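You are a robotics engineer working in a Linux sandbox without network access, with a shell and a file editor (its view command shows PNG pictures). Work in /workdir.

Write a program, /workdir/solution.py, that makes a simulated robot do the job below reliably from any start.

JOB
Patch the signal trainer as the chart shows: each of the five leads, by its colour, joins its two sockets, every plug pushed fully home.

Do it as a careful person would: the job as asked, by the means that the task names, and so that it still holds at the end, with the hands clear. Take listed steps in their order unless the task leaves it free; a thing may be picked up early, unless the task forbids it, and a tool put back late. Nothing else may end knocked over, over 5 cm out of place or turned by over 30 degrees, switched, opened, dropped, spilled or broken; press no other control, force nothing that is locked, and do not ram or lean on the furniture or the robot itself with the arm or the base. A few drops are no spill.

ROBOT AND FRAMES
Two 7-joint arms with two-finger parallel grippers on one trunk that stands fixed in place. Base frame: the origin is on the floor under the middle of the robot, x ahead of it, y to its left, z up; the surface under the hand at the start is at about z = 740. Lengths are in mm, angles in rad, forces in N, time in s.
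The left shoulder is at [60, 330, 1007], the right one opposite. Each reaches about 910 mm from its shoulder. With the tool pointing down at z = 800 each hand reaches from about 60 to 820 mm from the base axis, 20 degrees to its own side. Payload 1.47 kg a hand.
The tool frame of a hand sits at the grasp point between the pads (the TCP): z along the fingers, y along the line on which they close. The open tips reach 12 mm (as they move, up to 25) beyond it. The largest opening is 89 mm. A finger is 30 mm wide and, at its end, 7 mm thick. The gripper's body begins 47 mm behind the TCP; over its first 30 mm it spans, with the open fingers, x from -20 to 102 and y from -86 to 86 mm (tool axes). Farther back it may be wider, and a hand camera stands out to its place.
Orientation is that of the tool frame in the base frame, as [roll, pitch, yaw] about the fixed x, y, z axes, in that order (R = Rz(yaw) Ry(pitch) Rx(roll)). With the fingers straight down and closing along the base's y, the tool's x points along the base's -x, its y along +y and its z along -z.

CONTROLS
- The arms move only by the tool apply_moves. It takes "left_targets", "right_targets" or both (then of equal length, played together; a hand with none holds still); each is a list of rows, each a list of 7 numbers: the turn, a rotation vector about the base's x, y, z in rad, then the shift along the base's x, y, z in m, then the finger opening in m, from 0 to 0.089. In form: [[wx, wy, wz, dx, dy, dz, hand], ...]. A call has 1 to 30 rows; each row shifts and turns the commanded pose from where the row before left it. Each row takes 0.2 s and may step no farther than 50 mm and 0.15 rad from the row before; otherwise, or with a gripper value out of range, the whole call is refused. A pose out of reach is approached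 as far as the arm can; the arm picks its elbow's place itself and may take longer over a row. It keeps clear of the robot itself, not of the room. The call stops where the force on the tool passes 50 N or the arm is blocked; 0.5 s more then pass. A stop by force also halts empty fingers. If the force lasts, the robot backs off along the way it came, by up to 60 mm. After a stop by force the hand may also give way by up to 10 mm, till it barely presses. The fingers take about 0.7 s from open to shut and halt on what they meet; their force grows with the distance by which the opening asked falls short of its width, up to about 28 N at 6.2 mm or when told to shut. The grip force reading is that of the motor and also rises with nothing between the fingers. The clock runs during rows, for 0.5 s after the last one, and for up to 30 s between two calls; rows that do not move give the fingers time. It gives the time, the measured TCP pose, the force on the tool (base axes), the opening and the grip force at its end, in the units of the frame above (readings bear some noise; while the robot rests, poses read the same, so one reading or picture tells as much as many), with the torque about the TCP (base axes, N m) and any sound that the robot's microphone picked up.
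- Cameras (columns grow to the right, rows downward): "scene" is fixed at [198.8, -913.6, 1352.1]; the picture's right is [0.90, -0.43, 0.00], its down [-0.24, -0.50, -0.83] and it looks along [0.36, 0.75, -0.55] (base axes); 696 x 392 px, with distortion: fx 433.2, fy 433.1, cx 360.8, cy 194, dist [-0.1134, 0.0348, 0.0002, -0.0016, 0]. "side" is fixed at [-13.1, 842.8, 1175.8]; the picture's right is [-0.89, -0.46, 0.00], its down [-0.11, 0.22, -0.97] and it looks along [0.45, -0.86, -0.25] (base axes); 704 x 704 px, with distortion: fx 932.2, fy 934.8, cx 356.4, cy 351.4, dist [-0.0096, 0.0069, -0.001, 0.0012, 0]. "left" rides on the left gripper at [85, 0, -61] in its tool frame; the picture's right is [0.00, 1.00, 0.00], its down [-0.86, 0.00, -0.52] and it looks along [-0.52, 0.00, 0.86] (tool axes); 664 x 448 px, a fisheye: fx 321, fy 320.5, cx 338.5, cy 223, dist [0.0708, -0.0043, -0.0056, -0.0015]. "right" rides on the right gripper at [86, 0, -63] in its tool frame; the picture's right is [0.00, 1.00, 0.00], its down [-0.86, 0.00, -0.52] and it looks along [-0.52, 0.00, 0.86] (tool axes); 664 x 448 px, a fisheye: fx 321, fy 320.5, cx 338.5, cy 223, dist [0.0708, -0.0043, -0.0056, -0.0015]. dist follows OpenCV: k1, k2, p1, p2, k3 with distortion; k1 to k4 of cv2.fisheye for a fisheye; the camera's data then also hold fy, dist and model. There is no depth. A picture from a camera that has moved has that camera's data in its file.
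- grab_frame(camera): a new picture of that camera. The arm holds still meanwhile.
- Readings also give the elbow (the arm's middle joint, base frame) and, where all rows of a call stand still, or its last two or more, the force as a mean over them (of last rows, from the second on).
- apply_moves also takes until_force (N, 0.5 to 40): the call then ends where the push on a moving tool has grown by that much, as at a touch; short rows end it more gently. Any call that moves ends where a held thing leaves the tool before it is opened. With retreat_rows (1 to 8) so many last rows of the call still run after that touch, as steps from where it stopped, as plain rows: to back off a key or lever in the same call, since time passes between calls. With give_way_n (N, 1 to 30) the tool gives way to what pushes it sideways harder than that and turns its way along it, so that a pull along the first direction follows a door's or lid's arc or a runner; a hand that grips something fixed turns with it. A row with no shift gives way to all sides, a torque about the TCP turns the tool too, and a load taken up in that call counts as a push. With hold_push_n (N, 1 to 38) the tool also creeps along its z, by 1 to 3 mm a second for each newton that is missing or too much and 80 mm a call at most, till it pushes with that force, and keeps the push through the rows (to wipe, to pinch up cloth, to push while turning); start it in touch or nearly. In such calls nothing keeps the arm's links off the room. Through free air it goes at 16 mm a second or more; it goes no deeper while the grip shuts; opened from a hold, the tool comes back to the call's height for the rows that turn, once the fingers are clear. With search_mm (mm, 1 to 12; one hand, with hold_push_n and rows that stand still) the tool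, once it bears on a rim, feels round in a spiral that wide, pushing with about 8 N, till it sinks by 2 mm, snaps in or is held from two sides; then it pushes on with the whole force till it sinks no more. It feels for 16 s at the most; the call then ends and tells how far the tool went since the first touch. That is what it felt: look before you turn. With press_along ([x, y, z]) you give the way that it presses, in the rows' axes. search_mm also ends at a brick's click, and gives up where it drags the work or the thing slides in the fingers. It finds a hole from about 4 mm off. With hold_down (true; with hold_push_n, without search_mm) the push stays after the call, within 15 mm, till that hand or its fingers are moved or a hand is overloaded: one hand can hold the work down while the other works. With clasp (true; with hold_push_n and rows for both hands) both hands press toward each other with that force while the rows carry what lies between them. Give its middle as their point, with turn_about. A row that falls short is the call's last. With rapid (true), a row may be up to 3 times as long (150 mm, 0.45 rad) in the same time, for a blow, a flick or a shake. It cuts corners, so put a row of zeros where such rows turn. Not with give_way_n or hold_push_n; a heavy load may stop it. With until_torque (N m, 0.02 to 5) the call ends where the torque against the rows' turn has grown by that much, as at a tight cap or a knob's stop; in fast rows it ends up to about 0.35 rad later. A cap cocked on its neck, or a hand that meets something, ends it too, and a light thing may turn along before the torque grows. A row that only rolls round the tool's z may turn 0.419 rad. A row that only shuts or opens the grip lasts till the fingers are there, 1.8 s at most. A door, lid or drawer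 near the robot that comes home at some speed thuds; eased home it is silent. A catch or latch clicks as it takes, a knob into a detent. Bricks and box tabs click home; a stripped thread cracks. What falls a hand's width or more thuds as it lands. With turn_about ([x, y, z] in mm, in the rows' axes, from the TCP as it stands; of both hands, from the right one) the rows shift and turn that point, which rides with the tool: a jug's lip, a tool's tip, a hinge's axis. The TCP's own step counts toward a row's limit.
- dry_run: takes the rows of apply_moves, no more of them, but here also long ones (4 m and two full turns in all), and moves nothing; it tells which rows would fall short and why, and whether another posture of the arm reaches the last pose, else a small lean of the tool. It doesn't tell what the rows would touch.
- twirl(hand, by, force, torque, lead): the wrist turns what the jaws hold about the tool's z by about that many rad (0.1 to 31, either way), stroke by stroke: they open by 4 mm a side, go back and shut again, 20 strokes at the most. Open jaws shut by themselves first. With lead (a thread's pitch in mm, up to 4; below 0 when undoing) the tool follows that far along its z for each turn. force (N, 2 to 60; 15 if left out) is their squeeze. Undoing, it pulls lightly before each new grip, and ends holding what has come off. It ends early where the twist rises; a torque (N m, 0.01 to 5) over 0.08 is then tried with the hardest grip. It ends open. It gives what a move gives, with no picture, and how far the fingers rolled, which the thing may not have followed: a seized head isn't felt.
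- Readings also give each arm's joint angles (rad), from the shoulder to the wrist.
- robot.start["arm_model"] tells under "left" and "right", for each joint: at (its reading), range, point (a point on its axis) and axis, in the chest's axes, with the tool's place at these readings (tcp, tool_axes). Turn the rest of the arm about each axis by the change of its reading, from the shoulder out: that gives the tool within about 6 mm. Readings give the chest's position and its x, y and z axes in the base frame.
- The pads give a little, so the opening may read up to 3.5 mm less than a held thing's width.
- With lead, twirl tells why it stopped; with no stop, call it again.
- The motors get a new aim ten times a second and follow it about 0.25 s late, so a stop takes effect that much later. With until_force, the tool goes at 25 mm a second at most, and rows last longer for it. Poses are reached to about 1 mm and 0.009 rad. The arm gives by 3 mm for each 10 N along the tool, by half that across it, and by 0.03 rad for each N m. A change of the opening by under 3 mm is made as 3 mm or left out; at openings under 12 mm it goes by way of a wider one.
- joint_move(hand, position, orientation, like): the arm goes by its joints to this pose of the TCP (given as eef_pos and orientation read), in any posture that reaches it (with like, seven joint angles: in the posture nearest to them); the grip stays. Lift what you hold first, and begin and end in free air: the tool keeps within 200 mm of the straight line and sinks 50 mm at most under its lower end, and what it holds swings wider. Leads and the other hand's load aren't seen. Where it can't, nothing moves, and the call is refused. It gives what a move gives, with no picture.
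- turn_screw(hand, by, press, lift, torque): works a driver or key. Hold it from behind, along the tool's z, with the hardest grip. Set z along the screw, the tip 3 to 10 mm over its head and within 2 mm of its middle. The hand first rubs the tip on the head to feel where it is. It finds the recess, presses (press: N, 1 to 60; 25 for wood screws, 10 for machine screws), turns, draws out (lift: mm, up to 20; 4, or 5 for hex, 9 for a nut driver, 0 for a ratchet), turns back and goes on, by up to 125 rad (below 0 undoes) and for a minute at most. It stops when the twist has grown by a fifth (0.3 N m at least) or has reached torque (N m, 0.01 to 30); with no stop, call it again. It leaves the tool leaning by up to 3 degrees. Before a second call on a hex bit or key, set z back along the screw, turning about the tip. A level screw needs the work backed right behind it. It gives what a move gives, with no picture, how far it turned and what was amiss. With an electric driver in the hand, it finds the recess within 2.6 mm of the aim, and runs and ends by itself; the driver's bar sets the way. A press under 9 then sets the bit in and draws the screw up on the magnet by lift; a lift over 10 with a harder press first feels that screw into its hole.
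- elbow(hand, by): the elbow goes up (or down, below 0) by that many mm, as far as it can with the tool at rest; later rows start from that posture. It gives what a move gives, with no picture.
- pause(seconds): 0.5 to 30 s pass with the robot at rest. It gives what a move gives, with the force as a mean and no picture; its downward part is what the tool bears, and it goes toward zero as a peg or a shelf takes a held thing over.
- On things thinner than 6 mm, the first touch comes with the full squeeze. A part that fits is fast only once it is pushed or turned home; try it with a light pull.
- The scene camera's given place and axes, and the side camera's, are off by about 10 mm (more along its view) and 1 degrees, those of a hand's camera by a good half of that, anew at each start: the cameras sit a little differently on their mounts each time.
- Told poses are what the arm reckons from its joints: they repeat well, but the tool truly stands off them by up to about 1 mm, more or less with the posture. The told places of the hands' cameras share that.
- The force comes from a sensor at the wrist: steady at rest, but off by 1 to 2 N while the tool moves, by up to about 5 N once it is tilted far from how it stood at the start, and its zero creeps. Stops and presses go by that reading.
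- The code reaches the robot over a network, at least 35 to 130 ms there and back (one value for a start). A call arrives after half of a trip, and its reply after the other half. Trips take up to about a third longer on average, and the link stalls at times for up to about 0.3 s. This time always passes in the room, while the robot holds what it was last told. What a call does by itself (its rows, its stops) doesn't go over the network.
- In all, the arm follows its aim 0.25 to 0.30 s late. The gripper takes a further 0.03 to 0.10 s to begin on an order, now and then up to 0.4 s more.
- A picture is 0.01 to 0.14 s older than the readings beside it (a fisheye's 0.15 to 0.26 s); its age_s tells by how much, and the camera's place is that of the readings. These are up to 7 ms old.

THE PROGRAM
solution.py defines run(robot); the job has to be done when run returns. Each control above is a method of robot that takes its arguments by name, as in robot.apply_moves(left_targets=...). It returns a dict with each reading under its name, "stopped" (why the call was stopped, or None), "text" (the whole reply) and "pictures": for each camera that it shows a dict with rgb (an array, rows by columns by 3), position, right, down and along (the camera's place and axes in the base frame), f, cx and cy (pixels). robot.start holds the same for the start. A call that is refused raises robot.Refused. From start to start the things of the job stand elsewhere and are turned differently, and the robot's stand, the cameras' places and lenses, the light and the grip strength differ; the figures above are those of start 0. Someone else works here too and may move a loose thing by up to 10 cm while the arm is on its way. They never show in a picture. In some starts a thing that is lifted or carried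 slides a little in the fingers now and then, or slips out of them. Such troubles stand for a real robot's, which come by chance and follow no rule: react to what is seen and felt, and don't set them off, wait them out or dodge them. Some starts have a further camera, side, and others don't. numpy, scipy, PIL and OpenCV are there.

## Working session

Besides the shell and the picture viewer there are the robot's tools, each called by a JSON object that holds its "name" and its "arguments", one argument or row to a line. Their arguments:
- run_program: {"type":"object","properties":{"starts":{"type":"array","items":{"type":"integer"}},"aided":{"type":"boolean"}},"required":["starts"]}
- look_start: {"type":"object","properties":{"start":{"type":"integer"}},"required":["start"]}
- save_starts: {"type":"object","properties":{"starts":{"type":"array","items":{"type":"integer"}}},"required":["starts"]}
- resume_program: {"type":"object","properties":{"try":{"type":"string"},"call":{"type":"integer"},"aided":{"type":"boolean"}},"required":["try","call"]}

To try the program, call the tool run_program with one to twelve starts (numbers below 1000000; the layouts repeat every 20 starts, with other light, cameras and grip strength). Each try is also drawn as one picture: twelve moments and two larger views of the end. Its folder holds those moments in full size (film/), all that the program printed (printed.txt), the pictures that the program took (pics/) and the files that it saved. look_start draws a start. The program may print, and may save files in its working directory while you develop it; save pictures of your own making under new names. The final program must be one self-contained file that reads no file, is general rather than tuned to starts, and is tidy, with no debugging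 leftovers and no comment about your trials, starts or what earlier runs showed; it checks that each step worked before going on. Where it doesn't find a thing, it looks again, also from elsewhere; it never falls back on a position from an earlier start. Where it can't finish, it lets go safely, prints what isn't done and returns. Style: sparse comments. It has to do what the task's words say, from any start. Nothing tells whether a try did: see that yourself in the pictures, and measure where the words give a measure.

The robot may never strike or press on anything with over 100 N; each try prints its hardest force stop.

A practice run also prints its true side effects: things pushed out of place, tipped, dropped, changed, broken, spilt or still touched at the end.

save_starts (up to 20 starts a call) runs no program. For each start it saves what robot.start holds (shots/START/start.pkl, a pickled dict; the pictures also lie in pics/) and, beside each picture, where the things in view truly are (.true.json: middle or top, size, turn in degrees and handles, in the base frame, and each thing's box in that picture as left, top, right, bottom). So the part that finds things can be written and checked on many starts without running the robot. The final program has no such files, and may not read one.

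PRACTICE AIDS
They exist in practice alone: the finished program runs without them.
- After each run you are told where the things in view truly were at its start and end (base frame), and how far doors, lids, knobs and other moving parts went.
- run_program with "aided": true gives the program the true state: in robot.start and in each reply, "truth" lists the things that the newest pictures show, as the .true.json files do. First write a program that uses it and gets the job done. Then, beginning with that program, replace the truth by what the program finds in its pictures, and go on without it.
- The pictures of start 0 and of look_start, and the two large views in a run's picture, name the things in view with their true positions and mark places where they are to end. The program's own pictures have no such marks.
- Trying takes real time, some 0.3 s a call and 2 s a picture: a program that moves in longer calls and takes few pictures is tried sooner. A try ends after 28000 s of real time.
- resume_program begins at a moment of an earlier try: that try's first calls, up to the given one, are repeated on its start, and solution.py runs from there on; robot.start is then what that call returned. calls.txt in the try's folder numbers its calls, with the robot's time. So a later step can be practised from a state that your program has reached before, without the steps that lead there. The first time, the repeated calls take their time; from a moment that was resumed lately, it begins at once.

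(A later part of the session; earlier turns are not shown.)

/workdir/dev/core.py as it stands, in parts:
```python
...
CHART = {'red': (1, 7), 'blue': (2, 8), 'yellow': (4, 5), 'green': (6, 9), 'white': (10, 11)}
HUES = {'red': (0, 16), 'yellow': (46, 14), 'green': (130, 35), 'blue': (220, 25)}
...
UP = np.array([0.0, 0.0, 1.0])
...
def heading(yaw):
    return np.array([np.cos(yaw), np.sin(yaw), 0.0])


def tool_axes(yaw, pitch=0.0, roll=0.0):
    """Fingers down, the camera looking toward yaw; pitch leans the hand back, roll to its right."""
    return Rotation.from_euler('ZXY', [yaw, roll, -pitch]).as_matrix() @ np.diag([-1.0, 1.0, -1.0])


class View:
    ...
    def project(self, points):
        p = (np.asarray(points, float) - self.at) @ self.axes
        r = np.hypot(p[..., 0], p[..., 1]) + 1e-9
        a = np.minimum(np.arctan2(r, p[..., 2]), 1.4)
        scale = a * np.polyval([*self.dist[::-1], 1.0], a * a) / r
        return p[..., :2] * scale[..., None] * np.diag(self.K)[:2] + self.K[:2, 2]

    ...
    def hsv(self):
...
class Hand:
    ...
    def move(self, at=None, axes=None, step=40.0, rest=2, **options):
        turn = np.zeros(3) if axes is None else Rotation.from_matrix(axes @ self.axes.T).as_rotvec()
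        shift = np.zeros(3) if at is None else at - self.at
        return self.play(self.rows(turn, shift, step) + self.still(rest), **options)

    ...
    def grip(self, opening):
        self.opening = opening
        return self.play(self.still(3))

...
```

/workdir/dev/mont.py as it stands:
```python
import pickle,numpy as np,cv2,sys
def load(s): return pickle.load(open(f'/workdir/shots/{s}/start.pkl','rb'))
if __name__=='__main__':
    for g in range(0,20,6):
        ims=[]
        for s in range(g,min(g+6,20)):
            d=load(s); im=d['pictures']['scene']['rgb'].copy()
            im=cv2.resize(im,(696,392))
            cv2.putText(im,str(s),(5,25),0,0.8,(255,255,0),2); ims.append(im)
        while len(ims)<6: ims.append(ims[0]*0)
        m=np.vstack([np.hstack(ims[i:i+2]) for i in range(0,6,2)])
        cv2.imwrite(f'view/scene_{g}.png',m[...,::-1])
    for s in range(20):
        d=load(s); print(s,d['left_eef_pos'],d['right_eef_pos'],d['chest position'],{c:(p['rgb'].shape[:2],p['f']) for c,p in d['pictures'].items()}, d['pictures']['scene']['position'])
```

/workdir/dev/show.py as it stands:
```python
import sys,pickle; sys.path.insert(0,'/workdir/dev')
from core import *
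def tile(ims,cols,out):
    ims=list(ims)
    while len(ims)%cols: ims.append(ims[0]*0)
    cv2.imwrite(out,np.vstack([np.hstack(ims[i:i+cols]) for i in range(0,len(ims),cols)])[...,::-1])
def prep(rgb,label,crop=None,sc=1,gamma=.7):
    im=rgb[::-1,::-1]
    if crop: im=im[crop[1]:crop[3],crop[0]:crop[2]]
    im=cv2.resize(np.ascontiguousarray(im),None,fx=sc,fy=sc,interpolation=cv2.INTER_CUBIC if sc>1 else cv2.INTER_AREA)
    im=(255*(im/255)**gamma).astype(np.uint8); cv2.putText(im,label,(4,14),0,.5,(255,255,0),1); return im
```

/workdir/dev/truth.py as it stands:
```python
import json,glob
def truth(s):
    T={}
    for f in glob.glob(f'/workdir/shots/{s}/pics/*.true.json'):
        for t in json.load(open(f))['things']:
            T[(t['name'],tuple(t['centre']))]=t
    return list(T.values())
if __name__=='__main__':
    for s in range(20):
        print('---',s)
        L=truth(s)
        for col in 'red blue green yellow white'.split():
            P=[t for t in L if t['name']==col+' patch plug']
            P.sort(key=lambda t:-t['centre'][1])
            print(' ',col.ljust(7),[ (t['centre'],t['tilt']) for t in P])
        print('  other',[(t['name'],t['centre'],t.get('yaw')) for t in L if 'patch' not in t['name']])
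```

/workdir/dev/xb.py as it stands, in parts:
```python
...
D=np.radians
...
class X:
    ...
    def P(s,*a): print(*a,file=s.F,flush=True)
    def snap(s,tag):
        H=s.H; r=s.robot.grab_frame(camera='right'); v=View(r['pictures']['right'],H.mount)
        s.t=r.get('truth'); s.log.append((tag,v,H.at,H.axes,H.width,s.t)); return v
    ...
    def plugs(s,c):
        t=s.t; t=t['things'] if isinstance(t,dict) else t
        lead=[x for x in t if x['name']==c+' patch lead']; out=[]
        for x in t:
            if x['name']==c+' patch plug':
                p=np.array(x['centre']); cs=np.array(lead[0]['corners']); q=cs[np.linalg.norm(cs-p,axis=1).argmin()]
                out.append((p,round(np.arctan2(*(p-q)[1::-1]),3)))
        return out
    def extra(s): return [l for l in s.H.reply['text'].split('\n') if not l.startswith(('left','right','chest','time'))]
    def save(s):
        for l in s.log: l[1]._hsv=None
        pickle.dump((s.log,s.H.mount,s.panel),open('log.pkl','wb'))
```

View /workdir/view/a.png

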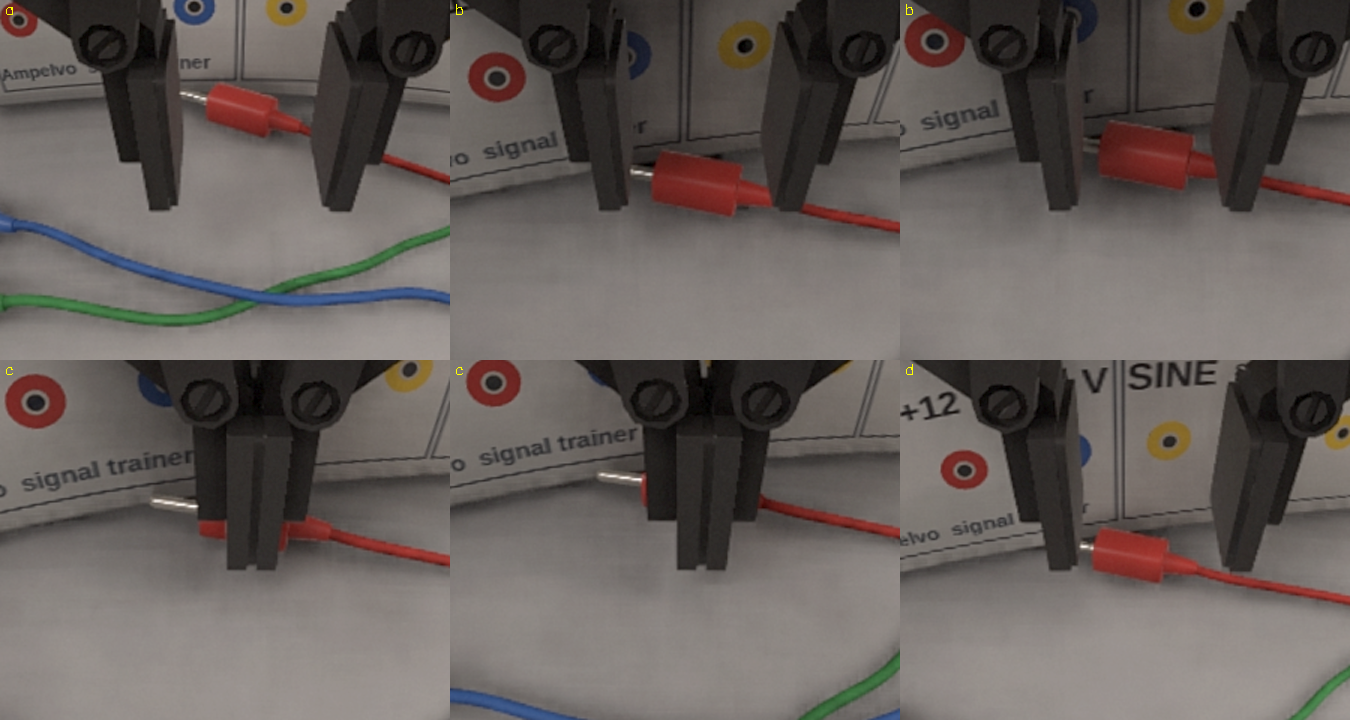

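```bash
cd /workdir; cat > solution.py <<'E'
import sys; sys.path.insert(0,'/workdir/dev')
from xb import *
def run(robot):
    x=X(robot,'004_start13'); H=x.H; pn=x.panel; P=x.P
    base=pn.middle*[1,1,0]
    H.grip(54); x.snap('a'); P(x.plugs('red'))
    q=max(x.plugs('red'),key=lambda p:p[0][1]); c=q[0]-9*heading(q[1]); yaw=max(q[1]-np.pi/2,D(-10))
    d=(base-c)@pn.inward; c=c-max(0,29-d)*heading(yaw); P('d',d,q,c,H.at,H.joints)
    R=tool_axes(yaw); c[2]=0
    H.move(c+800*UP-20*pn.inward,R); H.move(c+790*UP,until_force=3,step=4); P(H.at,H.force,H.reply['stopped']); x.snap('b')
    H.move(c+766*UP,until_force=2,step=2); P('touch',H.at,H.force); x.snap('b')
    H.grip(0); P(H.width,H.reply['right_grasp_force'],H.force,H.at); x.snap('c')
    H.move(H.at-70*pn.inward+8*UP,step=10); P('drag',H.at,H.width,H.force,x.extra()); x.snap('c'); P(x.plugs('red'))
    H.move(H.at-7*UP);H.grip(54)
    H.move(H.at+40*UP); x.snap('d'); P(x.plugs('red'))
    # probe the plug's top along its axis with the shut fingers
    q=max(x.plugs('red'),key=lambda p:p[0][1]); H.grip(0)
    for a in (-38,-35,-32,-29):
        c=(q[0]+a*heading(q[1]))*[1,1,0]; H.move(c+784*UP,tool_axes(q[1]-np.pi/2)); H.move(c+767*UP,until_force=1.5,step=2,rest=0); P(a+7,round(H.at[2]-24.6-740,1),H.force); H.move(c+784*UP,rest=0)
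    x.save()
E
```

```text
(no output)
```

{"name": "resume_program", "arguments": {
  "try": "runs/006_start13",
  "call": 44,
  "aided": true
}}

```text
start 13: the program ran to its end; ended at 116 s after 28 calls; force stops 0; side effects: none; picture: runs/010_start13/film.png
truly, at the start (base frame, mm): red patch lead middle [505.0, -269.0, 744.0]; red patch plug middle [561.0, -92.0, 747.0], turned -39.0 degrees; red patch plug middle [491.0, -454.0, 747.0], turned 173.0 degrees; blue patch lead middle [468.0, -171.0, 744.0]; blue patch plug middle [506.0, 12.0, 747.0], turned -161.0 degrees; blue patch plug middle [451.0, -359.0, 747.0], turned 32.0 degrees; yellow patch lead middle [373.0, -230.0, 743.0]; yellow patch plug middle [373.0, -42.0, 747.0], turned -19.0 degrees; yellow patch plug middle [373.0, -418.0, 747.0], turned -165.0 degrees; green patch lead middle [495.0, -175.0, 743.0]; green patch plug middle [468.0, 9.0, 747.0], turned -142.0 degrees; green patch plug middle [528.0, -359.0, 747.0], turned -13.0 degrees; white patch lead middle [305.0, -164.0, 743.0]; white patch plug middle [304.0, 24.0, 747.0], turned 5.0 degrees; white patch plug middle [305.0, -352.0, 747.0], turned 174.0 degrees; brass thumb nut middle [369.0, 68.0, 747.0], turned -90.0 degrees
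truly, at the end (base frame, mm): red patch lead middle [482.0, -275.0, 744.0]; red patch plug middle [489.0, -87.0, 747.0], turned 91.0 degrees; red patch plug middle [493.0, -463.0, 747.0], turned 110.0 degrees; blue patch lead middle [466.0, -171.0, 744.0]; blue patch plug middle [506.0, 11.0, 747.0], turned -173.0 degrees; blue patch plug middle [451.0, -359.0, 747.0], turned 63.0 degrees; yellow patch lead middle [373.0, -230.0, 743.0]; yellow patch plug middle [373.0, -42.0, 747.0], turned 3.0 degrees; yellow patch plug middle [373.0, -418.0, 747.0], turned 166.0 degrees; green patch lead middle [483.0, -176.0, 743.0]; green patch plug middle [467.0, 11.0, 747.0], turned 90.0 degrees; green patch plug middle [529.0, -358.0, 747.0], turned 101.0 degrees; white patch lead middle [305.0, -164.0, 743.0]; white patch plug middle [304.0, 24.0, 747.0], turned 5.0 degrees; white patch plug middle [305.0, -352.0, 747.0], turned 174.0 degrees; signal trainer middle [628.0, -199.0, 795.0], turned -91.0 degrees
```

```bash
cd /workdir; cat runs/010*/log.txt | cut -c1-250; python3 - <<'E'
import sys; sys.path.insert(0,'/workdir/dev')
from show import *
from mont import load
log,mount,panel=pickle.load(open('/workdir/runs/010_start13/log.pkl','rb'))
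tile([prep(l[1].rgb,l[0],(180,20,480,260),1.0) for l in log[2:]],4,'/workdir/view/a.png')
from truth import truth
# colour statistics at true plug places
for s in range(0,20,1):
    v=View(load(s)['pictures']['right']); out=[]
    for c in CHART:
        t=min([t for t in truth(s) if t['name']==c+' patch plug'],key=lambda t:t['centre'][1]); u=v.project(np.array(t['centre'])).round().astype(int)
        w=v.hsv[max(0,u[1]-14):u[1]+15,u[0]-14:u[0]+15].reshape(-1,3)
        if len(w)<50: continue
        if c=='white': out.append('W %.2f/%.2f s%.2f'%(np.sort(w[:,2])[-50],np.median(w[:,2]),np.median(w[np.argsort(w[:,2])[-50:],1])))
        else:
            w=w[np.abs((w[:,0]-HUES[c][0]+180)%360-180)<30]; w=w[np.argsort(w[:,1])[-80:]]; out.append('%3d %.2f %.2f'%(np.median((w[:,0]+30)%360-30),np.median(w[:,1]),np.median(w[:,2])))
    print(s,' | '.join(out))
E
```

```text
[(array([560., -92., 747.]), 1.09), (array([ 491., -454.,  747.]), -1.609)]
d 17.044308520090166 (array([560., -92., 747.]), 1.09) [544.1 -97.9 747. ] [488.5 -93.3 801.1] [-0.4  0.5  0.9  2.1 -0.6  0.8 -2.2]
[543.8 -97.4 789.6] [-0.   0.1  0. ] None
touch [543.7 -97.5 769.7] [0.  0.2 0.5]
30.4 28.1 [0.  1.  4.9] [545.2 -95.9 774. ]
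drag [473.9 -96.8 777.5] 30.0 [-0.   0.   0.1] []
[(array([489., -96., 755.]), 1.125), (array([ 493., -463.,  747.]), -1.412)]
[(array([491., -92., 747.]), 1.298), (array([ 493., -464.,  747.]), -1.412)]
-31 3.7 [-0.1  0.1  1.4]
-28 4.1 [-0.2 -0.2  1.2]
-25 4.7 [-0.4 -0.1  1. ]
-22 6.1 [ 0.  -0.2  1.3]
0   1 0.77 0.52 | 220 0.73 0.51 |  46 0.77 0.69 | 130 0.61 0.41 | W 0.74/0.45 s0.03
1   2 0.77 0.58 | 221 0.73 0.55 |  48 0.79 0.75 | 129 0.60 0.45 | W 0.80/0.48 s0.02
2   2 0.77 0.46 | 221 0.71 0.44 |  47 0.78 0.59 | 127 0.58 0.36 | W 0.66/0.42 s0.01
3   1 0.77 0.46 | 221 0.73 0.43 |  46 0.78 0.65 | 132 0.60 0.40 | W 0.73/0.46 s0.04
4   1 0.76 0.50 | 221 0.72 0.48 |  48 0.78 0.65 | 130 0.60 0.39 | W 0.67/0.43 s0.02
5   1 0.78 0.48 | 220 0.74 0.49 |  47 0.79 0.68 | 130 0.62 0.39 | W 0.72/0.43 s0.02
6   1 0.77 0.39 | 221 0.73 0.43 |  48 0.78 0.65 | 130 0.61 0.38 | W 0.70/0.40 s0.02
7   1 0.78 0.59 | 220 0.73 0.59 |  47 0.78 0.81 | 130 0.60 0.49 | W 0.86/0.53 s0.02
8   1 0.79 0.52 | 221 0.72 0.52 |  47 0.79 0.74 | 129 0.60 0.41 | W 0.79/0.49 s0.03
9   2 0.80 0.39 | 221 0.75 0.43 |  47 0.79 0.66 | 129 0.62 0.36 | W 0.72/0.45 s0.02
10   1 0.77 0.51 | 221 0.74 0.43 |  47 0.78 0.65 | 130 0.61 0.39 | W 0.69/0.43 s0.03
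11   2 0.78 0.54 | 221 0.72 0.54 |  49 0.77 0.76 | 129 0.60 0.46 | W 0.83/0.52 s0.02
12   1 0.76 0.45 | 221 0.73 0.43 |  47 0.78 0.62 | 130 0.60 0.35 | W 0.67/0.41 s0.02
13   2 0.76 0.64 | 220 0.72 0.61 |  48 0.77 0.83 | 129 0.60 0.43 | W 0.91/0.64 s0.02
14   1 0.76 0.62 | 220 0.71 0.55 |  48 0.77 0.81 | 129 0.59 0.48 | W 0.83/0.56 s0.03
15   2 0.74 0.59 | 220 0.71 0.52 |  49 0.75 0.85 | 130 0.58 0.49 | W 0.90/0.61 s0.02
16   1 0.79 0.53 | 220 0.72 0.48 |  47 0.79 0.73 | 129 0.59 0.41 | W 0.76/0.47 s0.03
17   1 0.74 0.58 | 220 0.71 0.57 |  48 0.77 0.78 | 130 0.59 0.47 | W 0.83/0.53 s0.02
18   1 0.78 0.52 | 220 0.74 0.46 |  48 0.80 0.64 | 129 0.61 0.38 | W 0.68/0.43 s0.02
19   1 0.76 0.62 | 220 0.69 0.60 |  48 0.75 0.82 | 130 0.58 0.51 | W 0.88/0.57 s0.02
```

View /workdir/view/a.png

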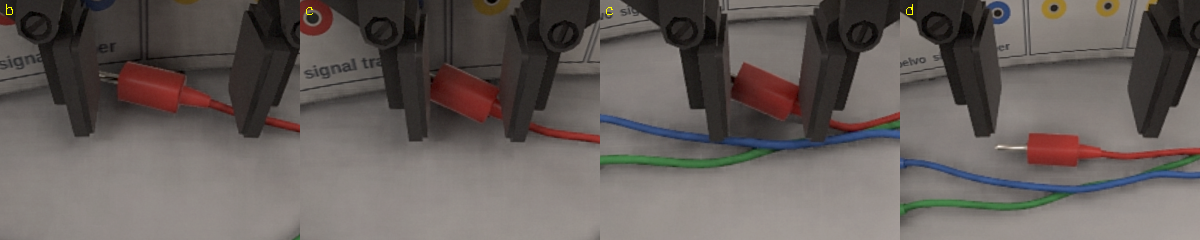

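```bash
cd /workdir; ls; ls dev runs; cat dev/core.py
```

```text
dev
pics
runs
shots
solution.py
start0
view
dev:
__pycache__
ba0.py
cams0.pkl
core.py
exp1.py
geo.py
m.py
meas.py
meas2.py
mont.py
panel0.py
panels.pkl
show.py
truth.py
xb.py

runs:
002_start13
003_start0
004_start0
004_start13
004_start2
005_start11
006_start13
007_start11
008_start13
009_start11
010_start13
import cv2
import numpy as np
from scipy import ndimage
from scipy.optimize import least_squares
from scipy.spatial.transform import Rotation

RINGS = 'red red blue yellow yellow yellow green red blue green white white'.split()
CHART = {'red': (1, 7), 'blue': (2, 8), 'yellow': (4, 5), 'green': (6, 9), 'white': (10, 11)}
HUES = {'red': (0, 16), 'yellow': (46, 14), 'green': (130, 35), 'blue': (220, 25)}
TABLE = 740.0
PITCH = 35.0
SOCKET_Z = 785.0
UP = np.array([0.0, 0.0, 1.0])


def unit(v):
    return v / np.linalg.norm(v, axis=-1, keepdims=True)


def wrap(a):
    return (a + np.pi) % (2 * np.pi) - np.pi


def heading(yaw):
    return np.array([np.cos(yaw), np.sin(yaw), 0.0])


def tool_axes(yaw, pitch=0.0, roll=0.0):
    """Fingers down, the camera looking toward yaw; pitch leans the hand back, roll to its right."""
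    return Rotation.from_euler('ZXY', [yaw, roll, -pitch]).as_matrix() @ np.diag([-1.0, 1.0, -1.0])


class View:
    def __init__(self, picture, mount=np.zeros(6)):
        self.rgb = picture['rgb']
        self.told_at = np.array(picture['position'], float)
        self.told_axes = np.array([picture[k] for k in ('right', 'down', 'along')], float).T
        self.K = np.array([[picture['f'], 0, picture['cx']], [0, picture['fy'], picture['cy']], [0, 0, 1.0]])
        self.dist = np.array(picture['dist'], float)
        self.set_mount(mount)
        self._hsv = None

    def set_mount(self, mount):
        self.at = self.told_at + self.told_axes @ mount[:3]
        self.axes = self.told_axes @ Rotation.from_rotvec(mount[3:]).as_matrix()

    def project(self, points):
        p = (np.asarray(points, float) - self.at) @ self.axes
        r = np.hypot(p[..., 0], p[..., 1]) + 1e-9
        a = np.minimum(np.arctan2(r, p[..., 2]), 1.4)
        scale = a * np.polyval([*self.dist[::-1], 1.0], a * a) / r
        return p[..., :2] * scale[..., None] * np.diag(self.K)[:2] + self.K[:2, 2]

    def rays(self, pixels):
        q = (np.asarray(pixels, float) - self.K[:2, 2]) / np.diag(self.K)[:2]
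        r = np.linalg.norm(q, axis=-1, keepdims=True) + 1e-9
        a = r.copy()
        for _ in range(8):
            a = r / np.polyval([*self.dist[::-1], 1.0], a * a)
        return np.concatenate([q / r * np.sin(a), np.cos(a)], -1) @ self.axes.T

    def on_plane(self, pixels, point, normal=UP):
        d = self.rays(pixels)
        return self.at + d * (((point - self.at) @ normal) / (d @ normal))[..., None]

    @property
    def hsv(self):
        if self._hsv is None:
            im = cv2.GaussianBlur(self.rgb.astype(np.float32), (0, 0), 0.6)
            px = im[::4, ::4].reshape(-1, 3)
            px = px[(px.max(1) > 50) & (px.min(1) > 0.65 * px.max(1))]
            cast = np.median(px / px.mean(1, keepdims=True), 0).astype(np.float32)
            self._hsv = cv2.cvtColor(im / cast / 255, cv2.COLOR_RGB2HSV)
        return self._hsv

    def tinted(self, colour, least=0.3):
        hue, span = HUES[colour]
        h, s, v = np.moveaxis(self.hsv, 2, 0)
        return (np.abs((h - hue + 180) % 360 - 180) < span) & (s > least) & (v > 0.12)

    def holes(self, sigma):
        """Sub-pixel centres of small dark spots."""
        g = np.log(self.hsv[..., 2] + 0.08)
        xx, yy, xy = (ndimage.gaussian_filter(g, sigma, order=o) for o in ((0, 2), (2, 0), (1, 1)))
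        spot = np.sqrt(np.clip(xx * yy - xy * xy, 0, None)) * sigma ** 2 * (xx > 0)
        y, x = np.nonzero(((spot == ndimage.maximum_filter(spot, 7)) & (spot > 0.06))[2:-2, 2:-2])
        y, x = y + 2, x + 2
        mid = spot[y, x]
        shift = [(a - b) / (2 * (a + b - 2 * mid)) for a, b in
                 ((spot[y, x - 1], spot[y, x + 1]), (spot[y - 1, x], spot[y + 1, x]))]
        return np.stack([x + shift[0], y + shift[1]], 1), mid


class Panel:
    def __init__(self, middle, yaw):
        self.middle, self.yaw = np.array(middle, float), yaw
        self.inward, self.left = heading(yaw), heading(yaw + np.pi / 2)
        self.sockets = self.middle + np.outer(5.5 - np.arange(12), self.left) * PITCH


def ring_blobs(view):
    pixels, colours = [], []
    for colour in HUES:
        _, _, stats, centres = cv2.connectedComponentsWithStats(view.tinted(colour).astype(np.uint8))
        for (_, _, w, h, area), centre in zip(stats[1:], centres[1:]):
            if area > 8 and max(w, h) < 50:
                pixels.append(centre)
                colours.append(colour)
    return np.reshape(pixels, (-1, 2)), np.array(colours)


def find_panel(view):
    """The row of coloured rings, as (panel, {socket: pixel}), or None."""
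    pixels, colours = ring_blobs(view)
    if len(pixels) < 6:
        return None
    spots = view.on_plane(pixels, SOCKET_Z * UP)[:, :2]
    same = colours[:, None] == np.array(RINGS)
    pairs = np.argwhere(same)
    best, found = 5.0, None
    for i, a in pairs:
        for j, b in pairs[pairs[:, 1] > a + 2]:
            step = (spots[j] - spots[i]) / (b - a)
            if abs(np.hypot(*step) / PITCH - 1) > 0.15 or step[1] > -0.6 * PITCH:
                continue
            row = spots[i] + np.outer(np.arange(12) - a, step)
            gap = np.linalg.norm(spots[:, None] - row, axis=2) + 99 * ~same
            score = np.clip(1 - (gap.min(0) / 7) ** 2, 0, 1).sum()
            if score > best:
                panel = Panel([*row.mean(0), SOCKET_Z], np.arctan2(step[0], -step[1]))
                best, found = score, (panel, {k: pixels[gap[:, k].argmin()] for k in range(12) if gap[:, k].min() < 6})
    return found


def match_holes(view, panel, reach):
    """{socket: pixel} for the holes that show within reach (mm) of where the panel puts them."""
    out, cache = {}, {}
    for k, socket in enumerate(panel.sockets):
        pixel = view.project(socket)
        scale = view.K[0, 0] / np.linalg.norm(socket - view.at)
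        sigma = round(2 * max(1.2, 1.35 * scale)) / 2
        if sigma not in cache:
            cache[sigma] = view.holes(sigma)
        spots, strength = cache[sigma]
        near = np.linalg.norm(spots - pixel, axis=1) < reach * scale
        if near.any():
            out[k] = spots[near][strength[near].argmax()]
    return out


def adjust(sightings, mount, panel):
    """Fits the camera's mount and the panel's pose to the sockets seen in several views."""
    def misfit(x):
        sockets, out = Panel(x[6:9], x[9]).sockets, [x[:3] / 20, x[3:6] / 0.03]
        for view, seen in sightings:
            view.set_mount(x[:6])
            out.append((view.project(sockets[list(seen)]) - np.array(list(seen.values()))).ravel())
        return np.concatenate(out)
    fit = least_squares(misfit, np.r_[mount, panel.middle, panel.yaw], loss='soft_l1', f_scale=0.7, x_scale='jac')
    return fit.x[:6], Panel(fit.x[6:9], fit.x[9]), np.median(np.abs(misfit(fit.x)[6:]))


class Hand:
    def __init__(self, robot, side):
        self.robot, self.side, self.opening = robot, side, 89.0
        self.mount = np.zeros(6)
        self.note(robot.start)

    def note(self, reply):
        self.reply = reply
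        self.at = np.array(reply[self.side + '_eef_pos'])
        self.axes = Rotation.from_euler('xyz', reply[self.side + '_orientation']).as_matrix()
        self.joints = np.array(reply[self.side + '_joint angles'])
        self.width = reply[self.side + '_grip_width']
        self.force = np.array(reply.get(self.side + '_mean force', reply[self.side + '_wrist_force']))
        return reply

    def play(self, rows, **options):
        for i in range(0, len(rows), 30):
            reply = self.note(self.robot.apply_moves(**{self.side + '_targets': rows[i:i + 30]}, **options))
            if reply['stopped']:
                break
        return reply

    def rows(self, turn, shift, step=40.0):
        n = int(max(1, np.ceil(np.linalg.norm(shift) / step), np.ceil(np.linalg.norm(turn) / 0.14)))
        return [[*map(float, np.r_[turn, np.array(shift) / 1000] / n), self.opening / 1000]] * n

    def still(self, n=2):
        return [[0.0] * 6 + [self.opening / 1000]] * n

    def move(self, at=None, axes=None, step=40.0, rest=2, **options):
        turn = np.zeros(3) if axes is None else Rotation.from_matrix(axes @ self.axes.T).as_rotvec()
        shift = np.zeros(3) if at is None else at - self.at
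        return self.play(self.rows(turn, shift, step) + self.still(rest), **options)

    def spin(self, angle):
        return self.play(self.rows(angle * UP, np.zeros(3)) + self.still(1))

    def grip(self, opening):
        self.opening = opening
        return self.play(self.still(3))

    def look(self):
        return View(self.robot.grab_frame(camera=self.side)['pictures'][self.side], self.mount)
```

```bash
cd /workdir; cat dev/exp1.py; echo ------; cat dev/xb.py; echo -----; cat dev/show.py dev/m.py dev/mont.py dev/truth.py; echo ----; cat solution.py
```

```text
import sys, pickle, time
sys.path.insert(0,'/workdir/dev')
from core import *
D=np.radians
np.set_printoptions(precision=1,suppress=True)
SH=np.array([60,-330.])
def run(robot):
    F=open('log.txt','w')
    def P(*a): print(*a,file=F,flush=True)
    L=Hand(robot,'left'); H=Hand(robot,'right'); log=[]; T={}
    def snap(tag):
        r=robot.grab_frame(camera='right'); v=View(r['pictures']['right'],H.mount)
        T['t']=r.get('truth'); log.append((tag,v,H.at,H.axes,H.width,T['t'])); return v
    def yawof(): return np.arctan2(-H.axes[1,0],-H.axes[0,0])
    def goto(p,yaw,pitch=0,roll=0,side=0):
        az=np.arctan2(*(p[:2]-SH)[::-1]); j=wrap(np.pi+az-yaw)
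        if side*j<0 and abs(j)>np.pi-D(12): j+=2*np.pi*side
        el=np.array(H.reply['right_elbow']); phi=np.arctan2(*(H.at-el)[1::-1])
        want=-(j-H.joints[6])+az-phi; d=wrap(yaw-yawof()); d+=2*np.pi*round((want-d)/2/np.pi)
        if abs(d)>2.5:
            e=d-np.sign(d)*1.5; H.spin(e)
        H.move(p,tool_axes(yaw,pitch,roll),rest=3)
        P('goto',p,'turn',round(np.degrees(d)),'err',H.at-p,round(np.degrees(wrap(yawof()-yaw)),1),np.round(H.joints,2).tolist(),H.reply['right_elbow'],H.reply['stopped'])
    def plugs(c):
        t=T['t']; t=t['things'] if isinstance(t,dict) else t
        lead=[x for x in t if x['name']==c+' patch lead']; out=[]
        for x in t:
            if x['name']==c+' patch plug':
                p=np.array(x['centre']); cs=np.array(lead[0]['corners']); q=cs[np.linalg.norm(cs-p,axis=1).argmin()]
                out.append((p,np.arctan2(*(p-q)[1::-1])))
        return out
    L.move(np.array([400,250,1130.]))
    v=snap('start'); panel,seen=find_panel(v)
    S=[]; sg=np.sign(H.joints[6])
    for along,back,z,yaw,pitch,roll in [(-60,130,960,25,0,0),(-100,90,860,25,20,0),(-20,90,860,25,15,20),(-20,90,860,35,0,-20),(-170,120,900,80,0,0)]:
        H.move(panel.middle*[1,1,0]+sg*along*panel.left-back*panel.inward+z*UP,tool_axes(panel.yaw+sg*D(yaw),D(pitch),sg*D(roll)),rest=3)
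        v=snap('cal'); f=find_panel(v)
        if f: S.append((v,f[1]))
    mount,panel,e=adjust(S,np.zeros(6),panel)
    S=[(v,match_holes(v,panel,2)) for v,_ in S]
    mount,panel,e=adjust(S,mount,panel); H.mount=mount; P(mount[:3],np.degrees(mount[3:]),panel.middle,np.degrees(panel.yaw),e,[len(s) for _,s in S])
    H.grip(24)
    try:
      for c in ('red','blue','green','yellow','white'):
        for end in (1,0):
            k=CHART[c][end]; P('==',c,k)
            o=panel.middle*[1,1,0]-110*panel.inward+1000*UP
            goto(o,panel.yaw+D(25)*np.sign(H.joints[6])); snap('over')
            pl=[p for p in plugs(c) if p[0][2]<770]; P(plugs(c)); p,yaw=min(pl,key=lambda p:p[0][1])
            g=p-9*heading(yaw); g[2]=766.6
            goto(g*[1,1,0]+900*UP,yaw); goto(g+30*UP,yaw); snap('hover')
            H.move(g,rest=1,until_force=6); P('down',H.at-g,H.force,H.reply['stopped'])
            H.grip(0); P('grip',H.width,H.reply['right_grasp_force'],H.force); snap('gripped')
            H.move(g*[1,1,0]+880*UP); snap('lifted')
            s=panel.sockets[k]+19.6*UP
            goto((s-75*panel.inward)*[1,1,0]+880*UP,panel.yaw,side=np.sign(wrap(yaw-panel.yaw)))
            goto(s-42*panel.inward,panel.yaw,side=np.sign(H.joints[6])); snap('front'); P(plugs(c))
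            for d in ([36,33,30,27,24,22,20,18,16] if c=='red' else [16]):
                H.move(s-d*panel.inward,until_force=25,step=3); P(d,'depth',round((s-H.at)@panel.inward,1),H.force,H.width,H.reply['stopped'],[l for l in H.reply['text'].split('\n') if 'sound' in l or 'click' in l])
                if H.reply['stopped']: break
            snap('in'); P(plugs(c),panel.sockets[k]-12*panel.inward)
            H.grip(24); H.move(H.at+80*UP-10*panel.inward); snap('left')
      goto(o,panel.yaw+D(25)*np.sign(H.joints[6])); snap('over')
    finally:
        for l in log: l[1]._hsv=None
        pickle.dump((log,mount,panel),open('log.pkl','wb'))
------
import sys, pickle, time
sys.path.insert(0,'/workdir/dev')
from core import *
D=np.radians
np.set_printoptions(precision=1,suppress=True,legacy='1.25')
SH=np.array([60,-330.])
class X:
    def __init__(s,robot,cal):
        s.robot=robot; s.F=open('log.txt','w'); s.L=Hand(robot,'left'); s.H=Hand(robot,'right'); s.log=[]; s.t=None
        _,s.H.mount,s.panel=pickle.load(open(f'/workdir/runs/{cal}/log.pkl','rb'))
    def P(s,*a): print(*a,file=s.F,flush=True)
    def snap(s,tag):
        H=s.H; r=s.robot.grab_frame(camera='right'); v=View(r['pictures']['right'],H.mount)
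        s.t=r.get('truth'); s.log.append((tag,v,H.at,H.axes,H.width,s.t)); return v
    def yaw(s): return np.arctan2(-s.H.axes[1,0],-s.H.axes[0,0])
    def goto(s,p,yaw,pitch=0,roll=0,side=0):
        H=s.H; az=np.arctan2(*(p[:2]-SH)[::-1]); j=wrap(np.pi+az-yaw)
        if side*j<0 and abs(j)>np.pi-D(12): j+=2*np.pi*side
        el=np.array(H.reply['right_elbow']); phi=np.arctan2(*(H.at-el)[1::-1])
        want=-(j-H.joints[6])+az-phi; d=wrap(yaw-s.yaw()); d+=2*np.pi*round((want-d)/2/np.pi)
        if abs(d)>2.5: H.spin(d-np.sign(d)*1.5)
        H.move(p,tool_axes(yaw,pitch,roll),rest=2)
        if H.reply['stopped'] or np.linalg.norm(H.at-p)>3: s.P('goto',p,'err',H.at-p,H.joints,H.reply['stopped'])
    def plugs(s,c):
        t=s.t; t=t['things'] if isinstance(t,dict) else t
        lead=[x for x in t if x['name']==c+' patch lead']; out=[]
        for x in t:
            if x['name']==c+' patch plug':
                p=np.array(x['centre']); cs=np.array(lead[0]['corners']); q=cs[np.linalg.norm(cs-p,axis=1).argmin()]
                out.append((p,round(np.arctan2(*(p-q)[1::-1]),3)))
        return out
    def extra(s): return [l for l in s.H.reply['text'].split('\n') if not l.startswith(('left','right','chest','time'))]
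    def save(s):
        for l in s.log: l[1]._hsv=None
        pickle.dump((s.log,s.H.mount,s.panel),open('log.pkl','wb'))
-----
import sys,pickle; sys.path.insert(0,'/workdir/dev')
from core import *
def tile(ims,cols,out):
    ims=list(ims)
    while len(ims)%cols: ims.append(ims[0]*0)
    cv2.imwrite(out,np.vstack([np.hstack(ims[i:i+cols]) for i in range(0,len(ims),cols)])[...,::-1])
def prep(rgb,label,crop=None,sc=1,gamma=.7):
    im=rgb[::-1,::-1]
    if crop: im=im[crop[1]:crop[3],crop[0]:crop[2]]
    im=cv2.resize(np.ascontiguousarray(im),None,fx=sc,fy=sc,interpolation=cv2.INTER_CUBIC if sc>1 else cv2.INTER_AREA)
    im=(255*(im/255)**gamma).astype(np.uint8); cv2.putText(im,label,(4,14),0,.5,(255,255,0),1); return im
import sys,cv2,numpy as np
# m.py out cols scale [rot] files...
out,cols,sc=sys.argv[1],int(sys.argv[2]),float(sys.argv[3]); fs=sys.argv[4:]
ims=[]
for f in fs:
    im=cv2.imread(f)
    if 'right' in f.split('/')[-1] or 'left' in f.split('/')[-1]: im=im[::-1,::-1].copy()
    im=cv2.resize(im,None,fx=sc,fy=sc,interpolation=cv2.INTER_CUBIC if sc>1 else cv2.INTER_AREA)
    cv2.putText(im,f.split('/')[-1][:-4],(5,18),0,0.55,(0,255,255),1); ims.append(im)
H=max(i.shape[0] for i in ims);W=max(i.shape[1] for i in ims)
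ims=[cv2.copyMakeBorder(i,0,H-i.shape[0],0,W-i.shape[1],0) for i in ims]
while len(ims)%cols: ims.append(ims[0]*0)
cv2.imwrite(out,np.vstack([np.hstack(ims[i:i+cols]) for i in range(0,len(ims),cols)]))
import pickle,numpy as np,cv2,sys
def load(s): return pickle.load(open(f'/workdir/shots/{s}/start.pkl','rb'))
if __name__=='__main__':
    for g in range(0,20,6):
        ims=[]
        for s in range(g,min(g+6,20)):
            d=load(s); im=d['pictures']['scene']['rgb'].copy()
            im=cv2.resize(im,(696,392))
            cv2.putText(im,str(s),(5,25),0,0.8,(255,255,0),2); ims.append(im)
        while len(ims)<6: ims.append(ims[0]*0)
        m=np.vstack([np.hstack(ims[i:i+2]) for i in range(0,6,2)])
        cv2.imwrite(f'view/scene_{g}.png',m[...,::-1])
    for s in range(20):
        d=load(s); print(s,d['left_eef_pos'],d['right_eef_pos'],d['chest position'],{c:(p['rgb'].shape[:2],p['f']) for c,p in d['pictures'].items()}, d['pictures']['scene']['position'])
import json,glob
def truth(s):
    T={}
    for f in glob.glob(f'/workdir/shots/{s}/pics/*.true.json'):
        for t in json.load(open(f))['things']:
            T[(t['name'],tuple(t['centre']))]=t
    return list(T.values())
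if __name__=='__main__':
    for s in range(20):
        print('---',s)
        L=truth(s)
        for col in 'red blue green yellow white'.split():
            P=[t for t in L if t['name']==col+' patch plug']
            P.sort(key=lambda t:-t['centre'][1])
            print(' ',col.ljust(7),[ (t['centre'],t['tilt']) for t in P])
        print('  other',[(t['name'],t['centre'],t.get('yaw')) for t in L if 'patch' not in t['name']])
----
import sys; sys.path.insert(0,'/workdir/dev')
from xb import *
def run(robot):
    x=X(robot,'004_start13'); H=x.H; pn=x.panel; P=x.P
    base=pn.middle*[1,1,0]
    H.grip(54); x.snap('a'); P(x.plugs('red'))
    q=max(x.plugs('red'),key=lambda p:p[0][1]); c=q[0]-9*heading(q[1]); yaw=max(q[1]-np.pi/2,D(-10))
    d=(base-c)@pn.inward; c=c-max(0,29-d)*heading(yaw); P('d',d,q,c,H.at,H.joints)
    R=tool_axes(yaw); c[2]=0
    H.move(c+800*UP-20*pn.inward,R); H.move(c+790*UP,until_force=3,step=4); P(H.at,H.force,H.reply['stopped']); x.snap('b')
    H.move(c+766*UP,until_force=2,step=2); P('touch',H.at,H.force); x.snap('b')
    H.grip(0); P(H.width,H.reply['right_grasp_force'],H.force,H.at); x.snap('c')
    H.move(H.at-70*pn.inward+8*UP,step=10); P('drag',H.at,H.width,H.force,x.extra()); x.snap('c'); P(x.plugs('red'))
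    H.move(H.at-7*UP);H.grip(54)
    H.move(H.at+40*UP); x.snap('d'); P(x.plugs('red'))
    # probe the plug's top along its axis with the shut fingers
    q=max(x.plugs('red'),key=lambda p:p[0][1]); H.grip(0)
    for a in (-38,-35,-32,-29):
        c=(q[0]+a*heading(q[1]))*[1,1,0]; H.move(c+784*UP,tool_axes(q[1]-np.pi/2)); H.move(c+767*UP,until_force=1.5,step=2,rest=0); P(a+7,round(H.at[2]-24.6-740,1),H.force); H.move(c+784*UP,rest=0)
    x.save()
```

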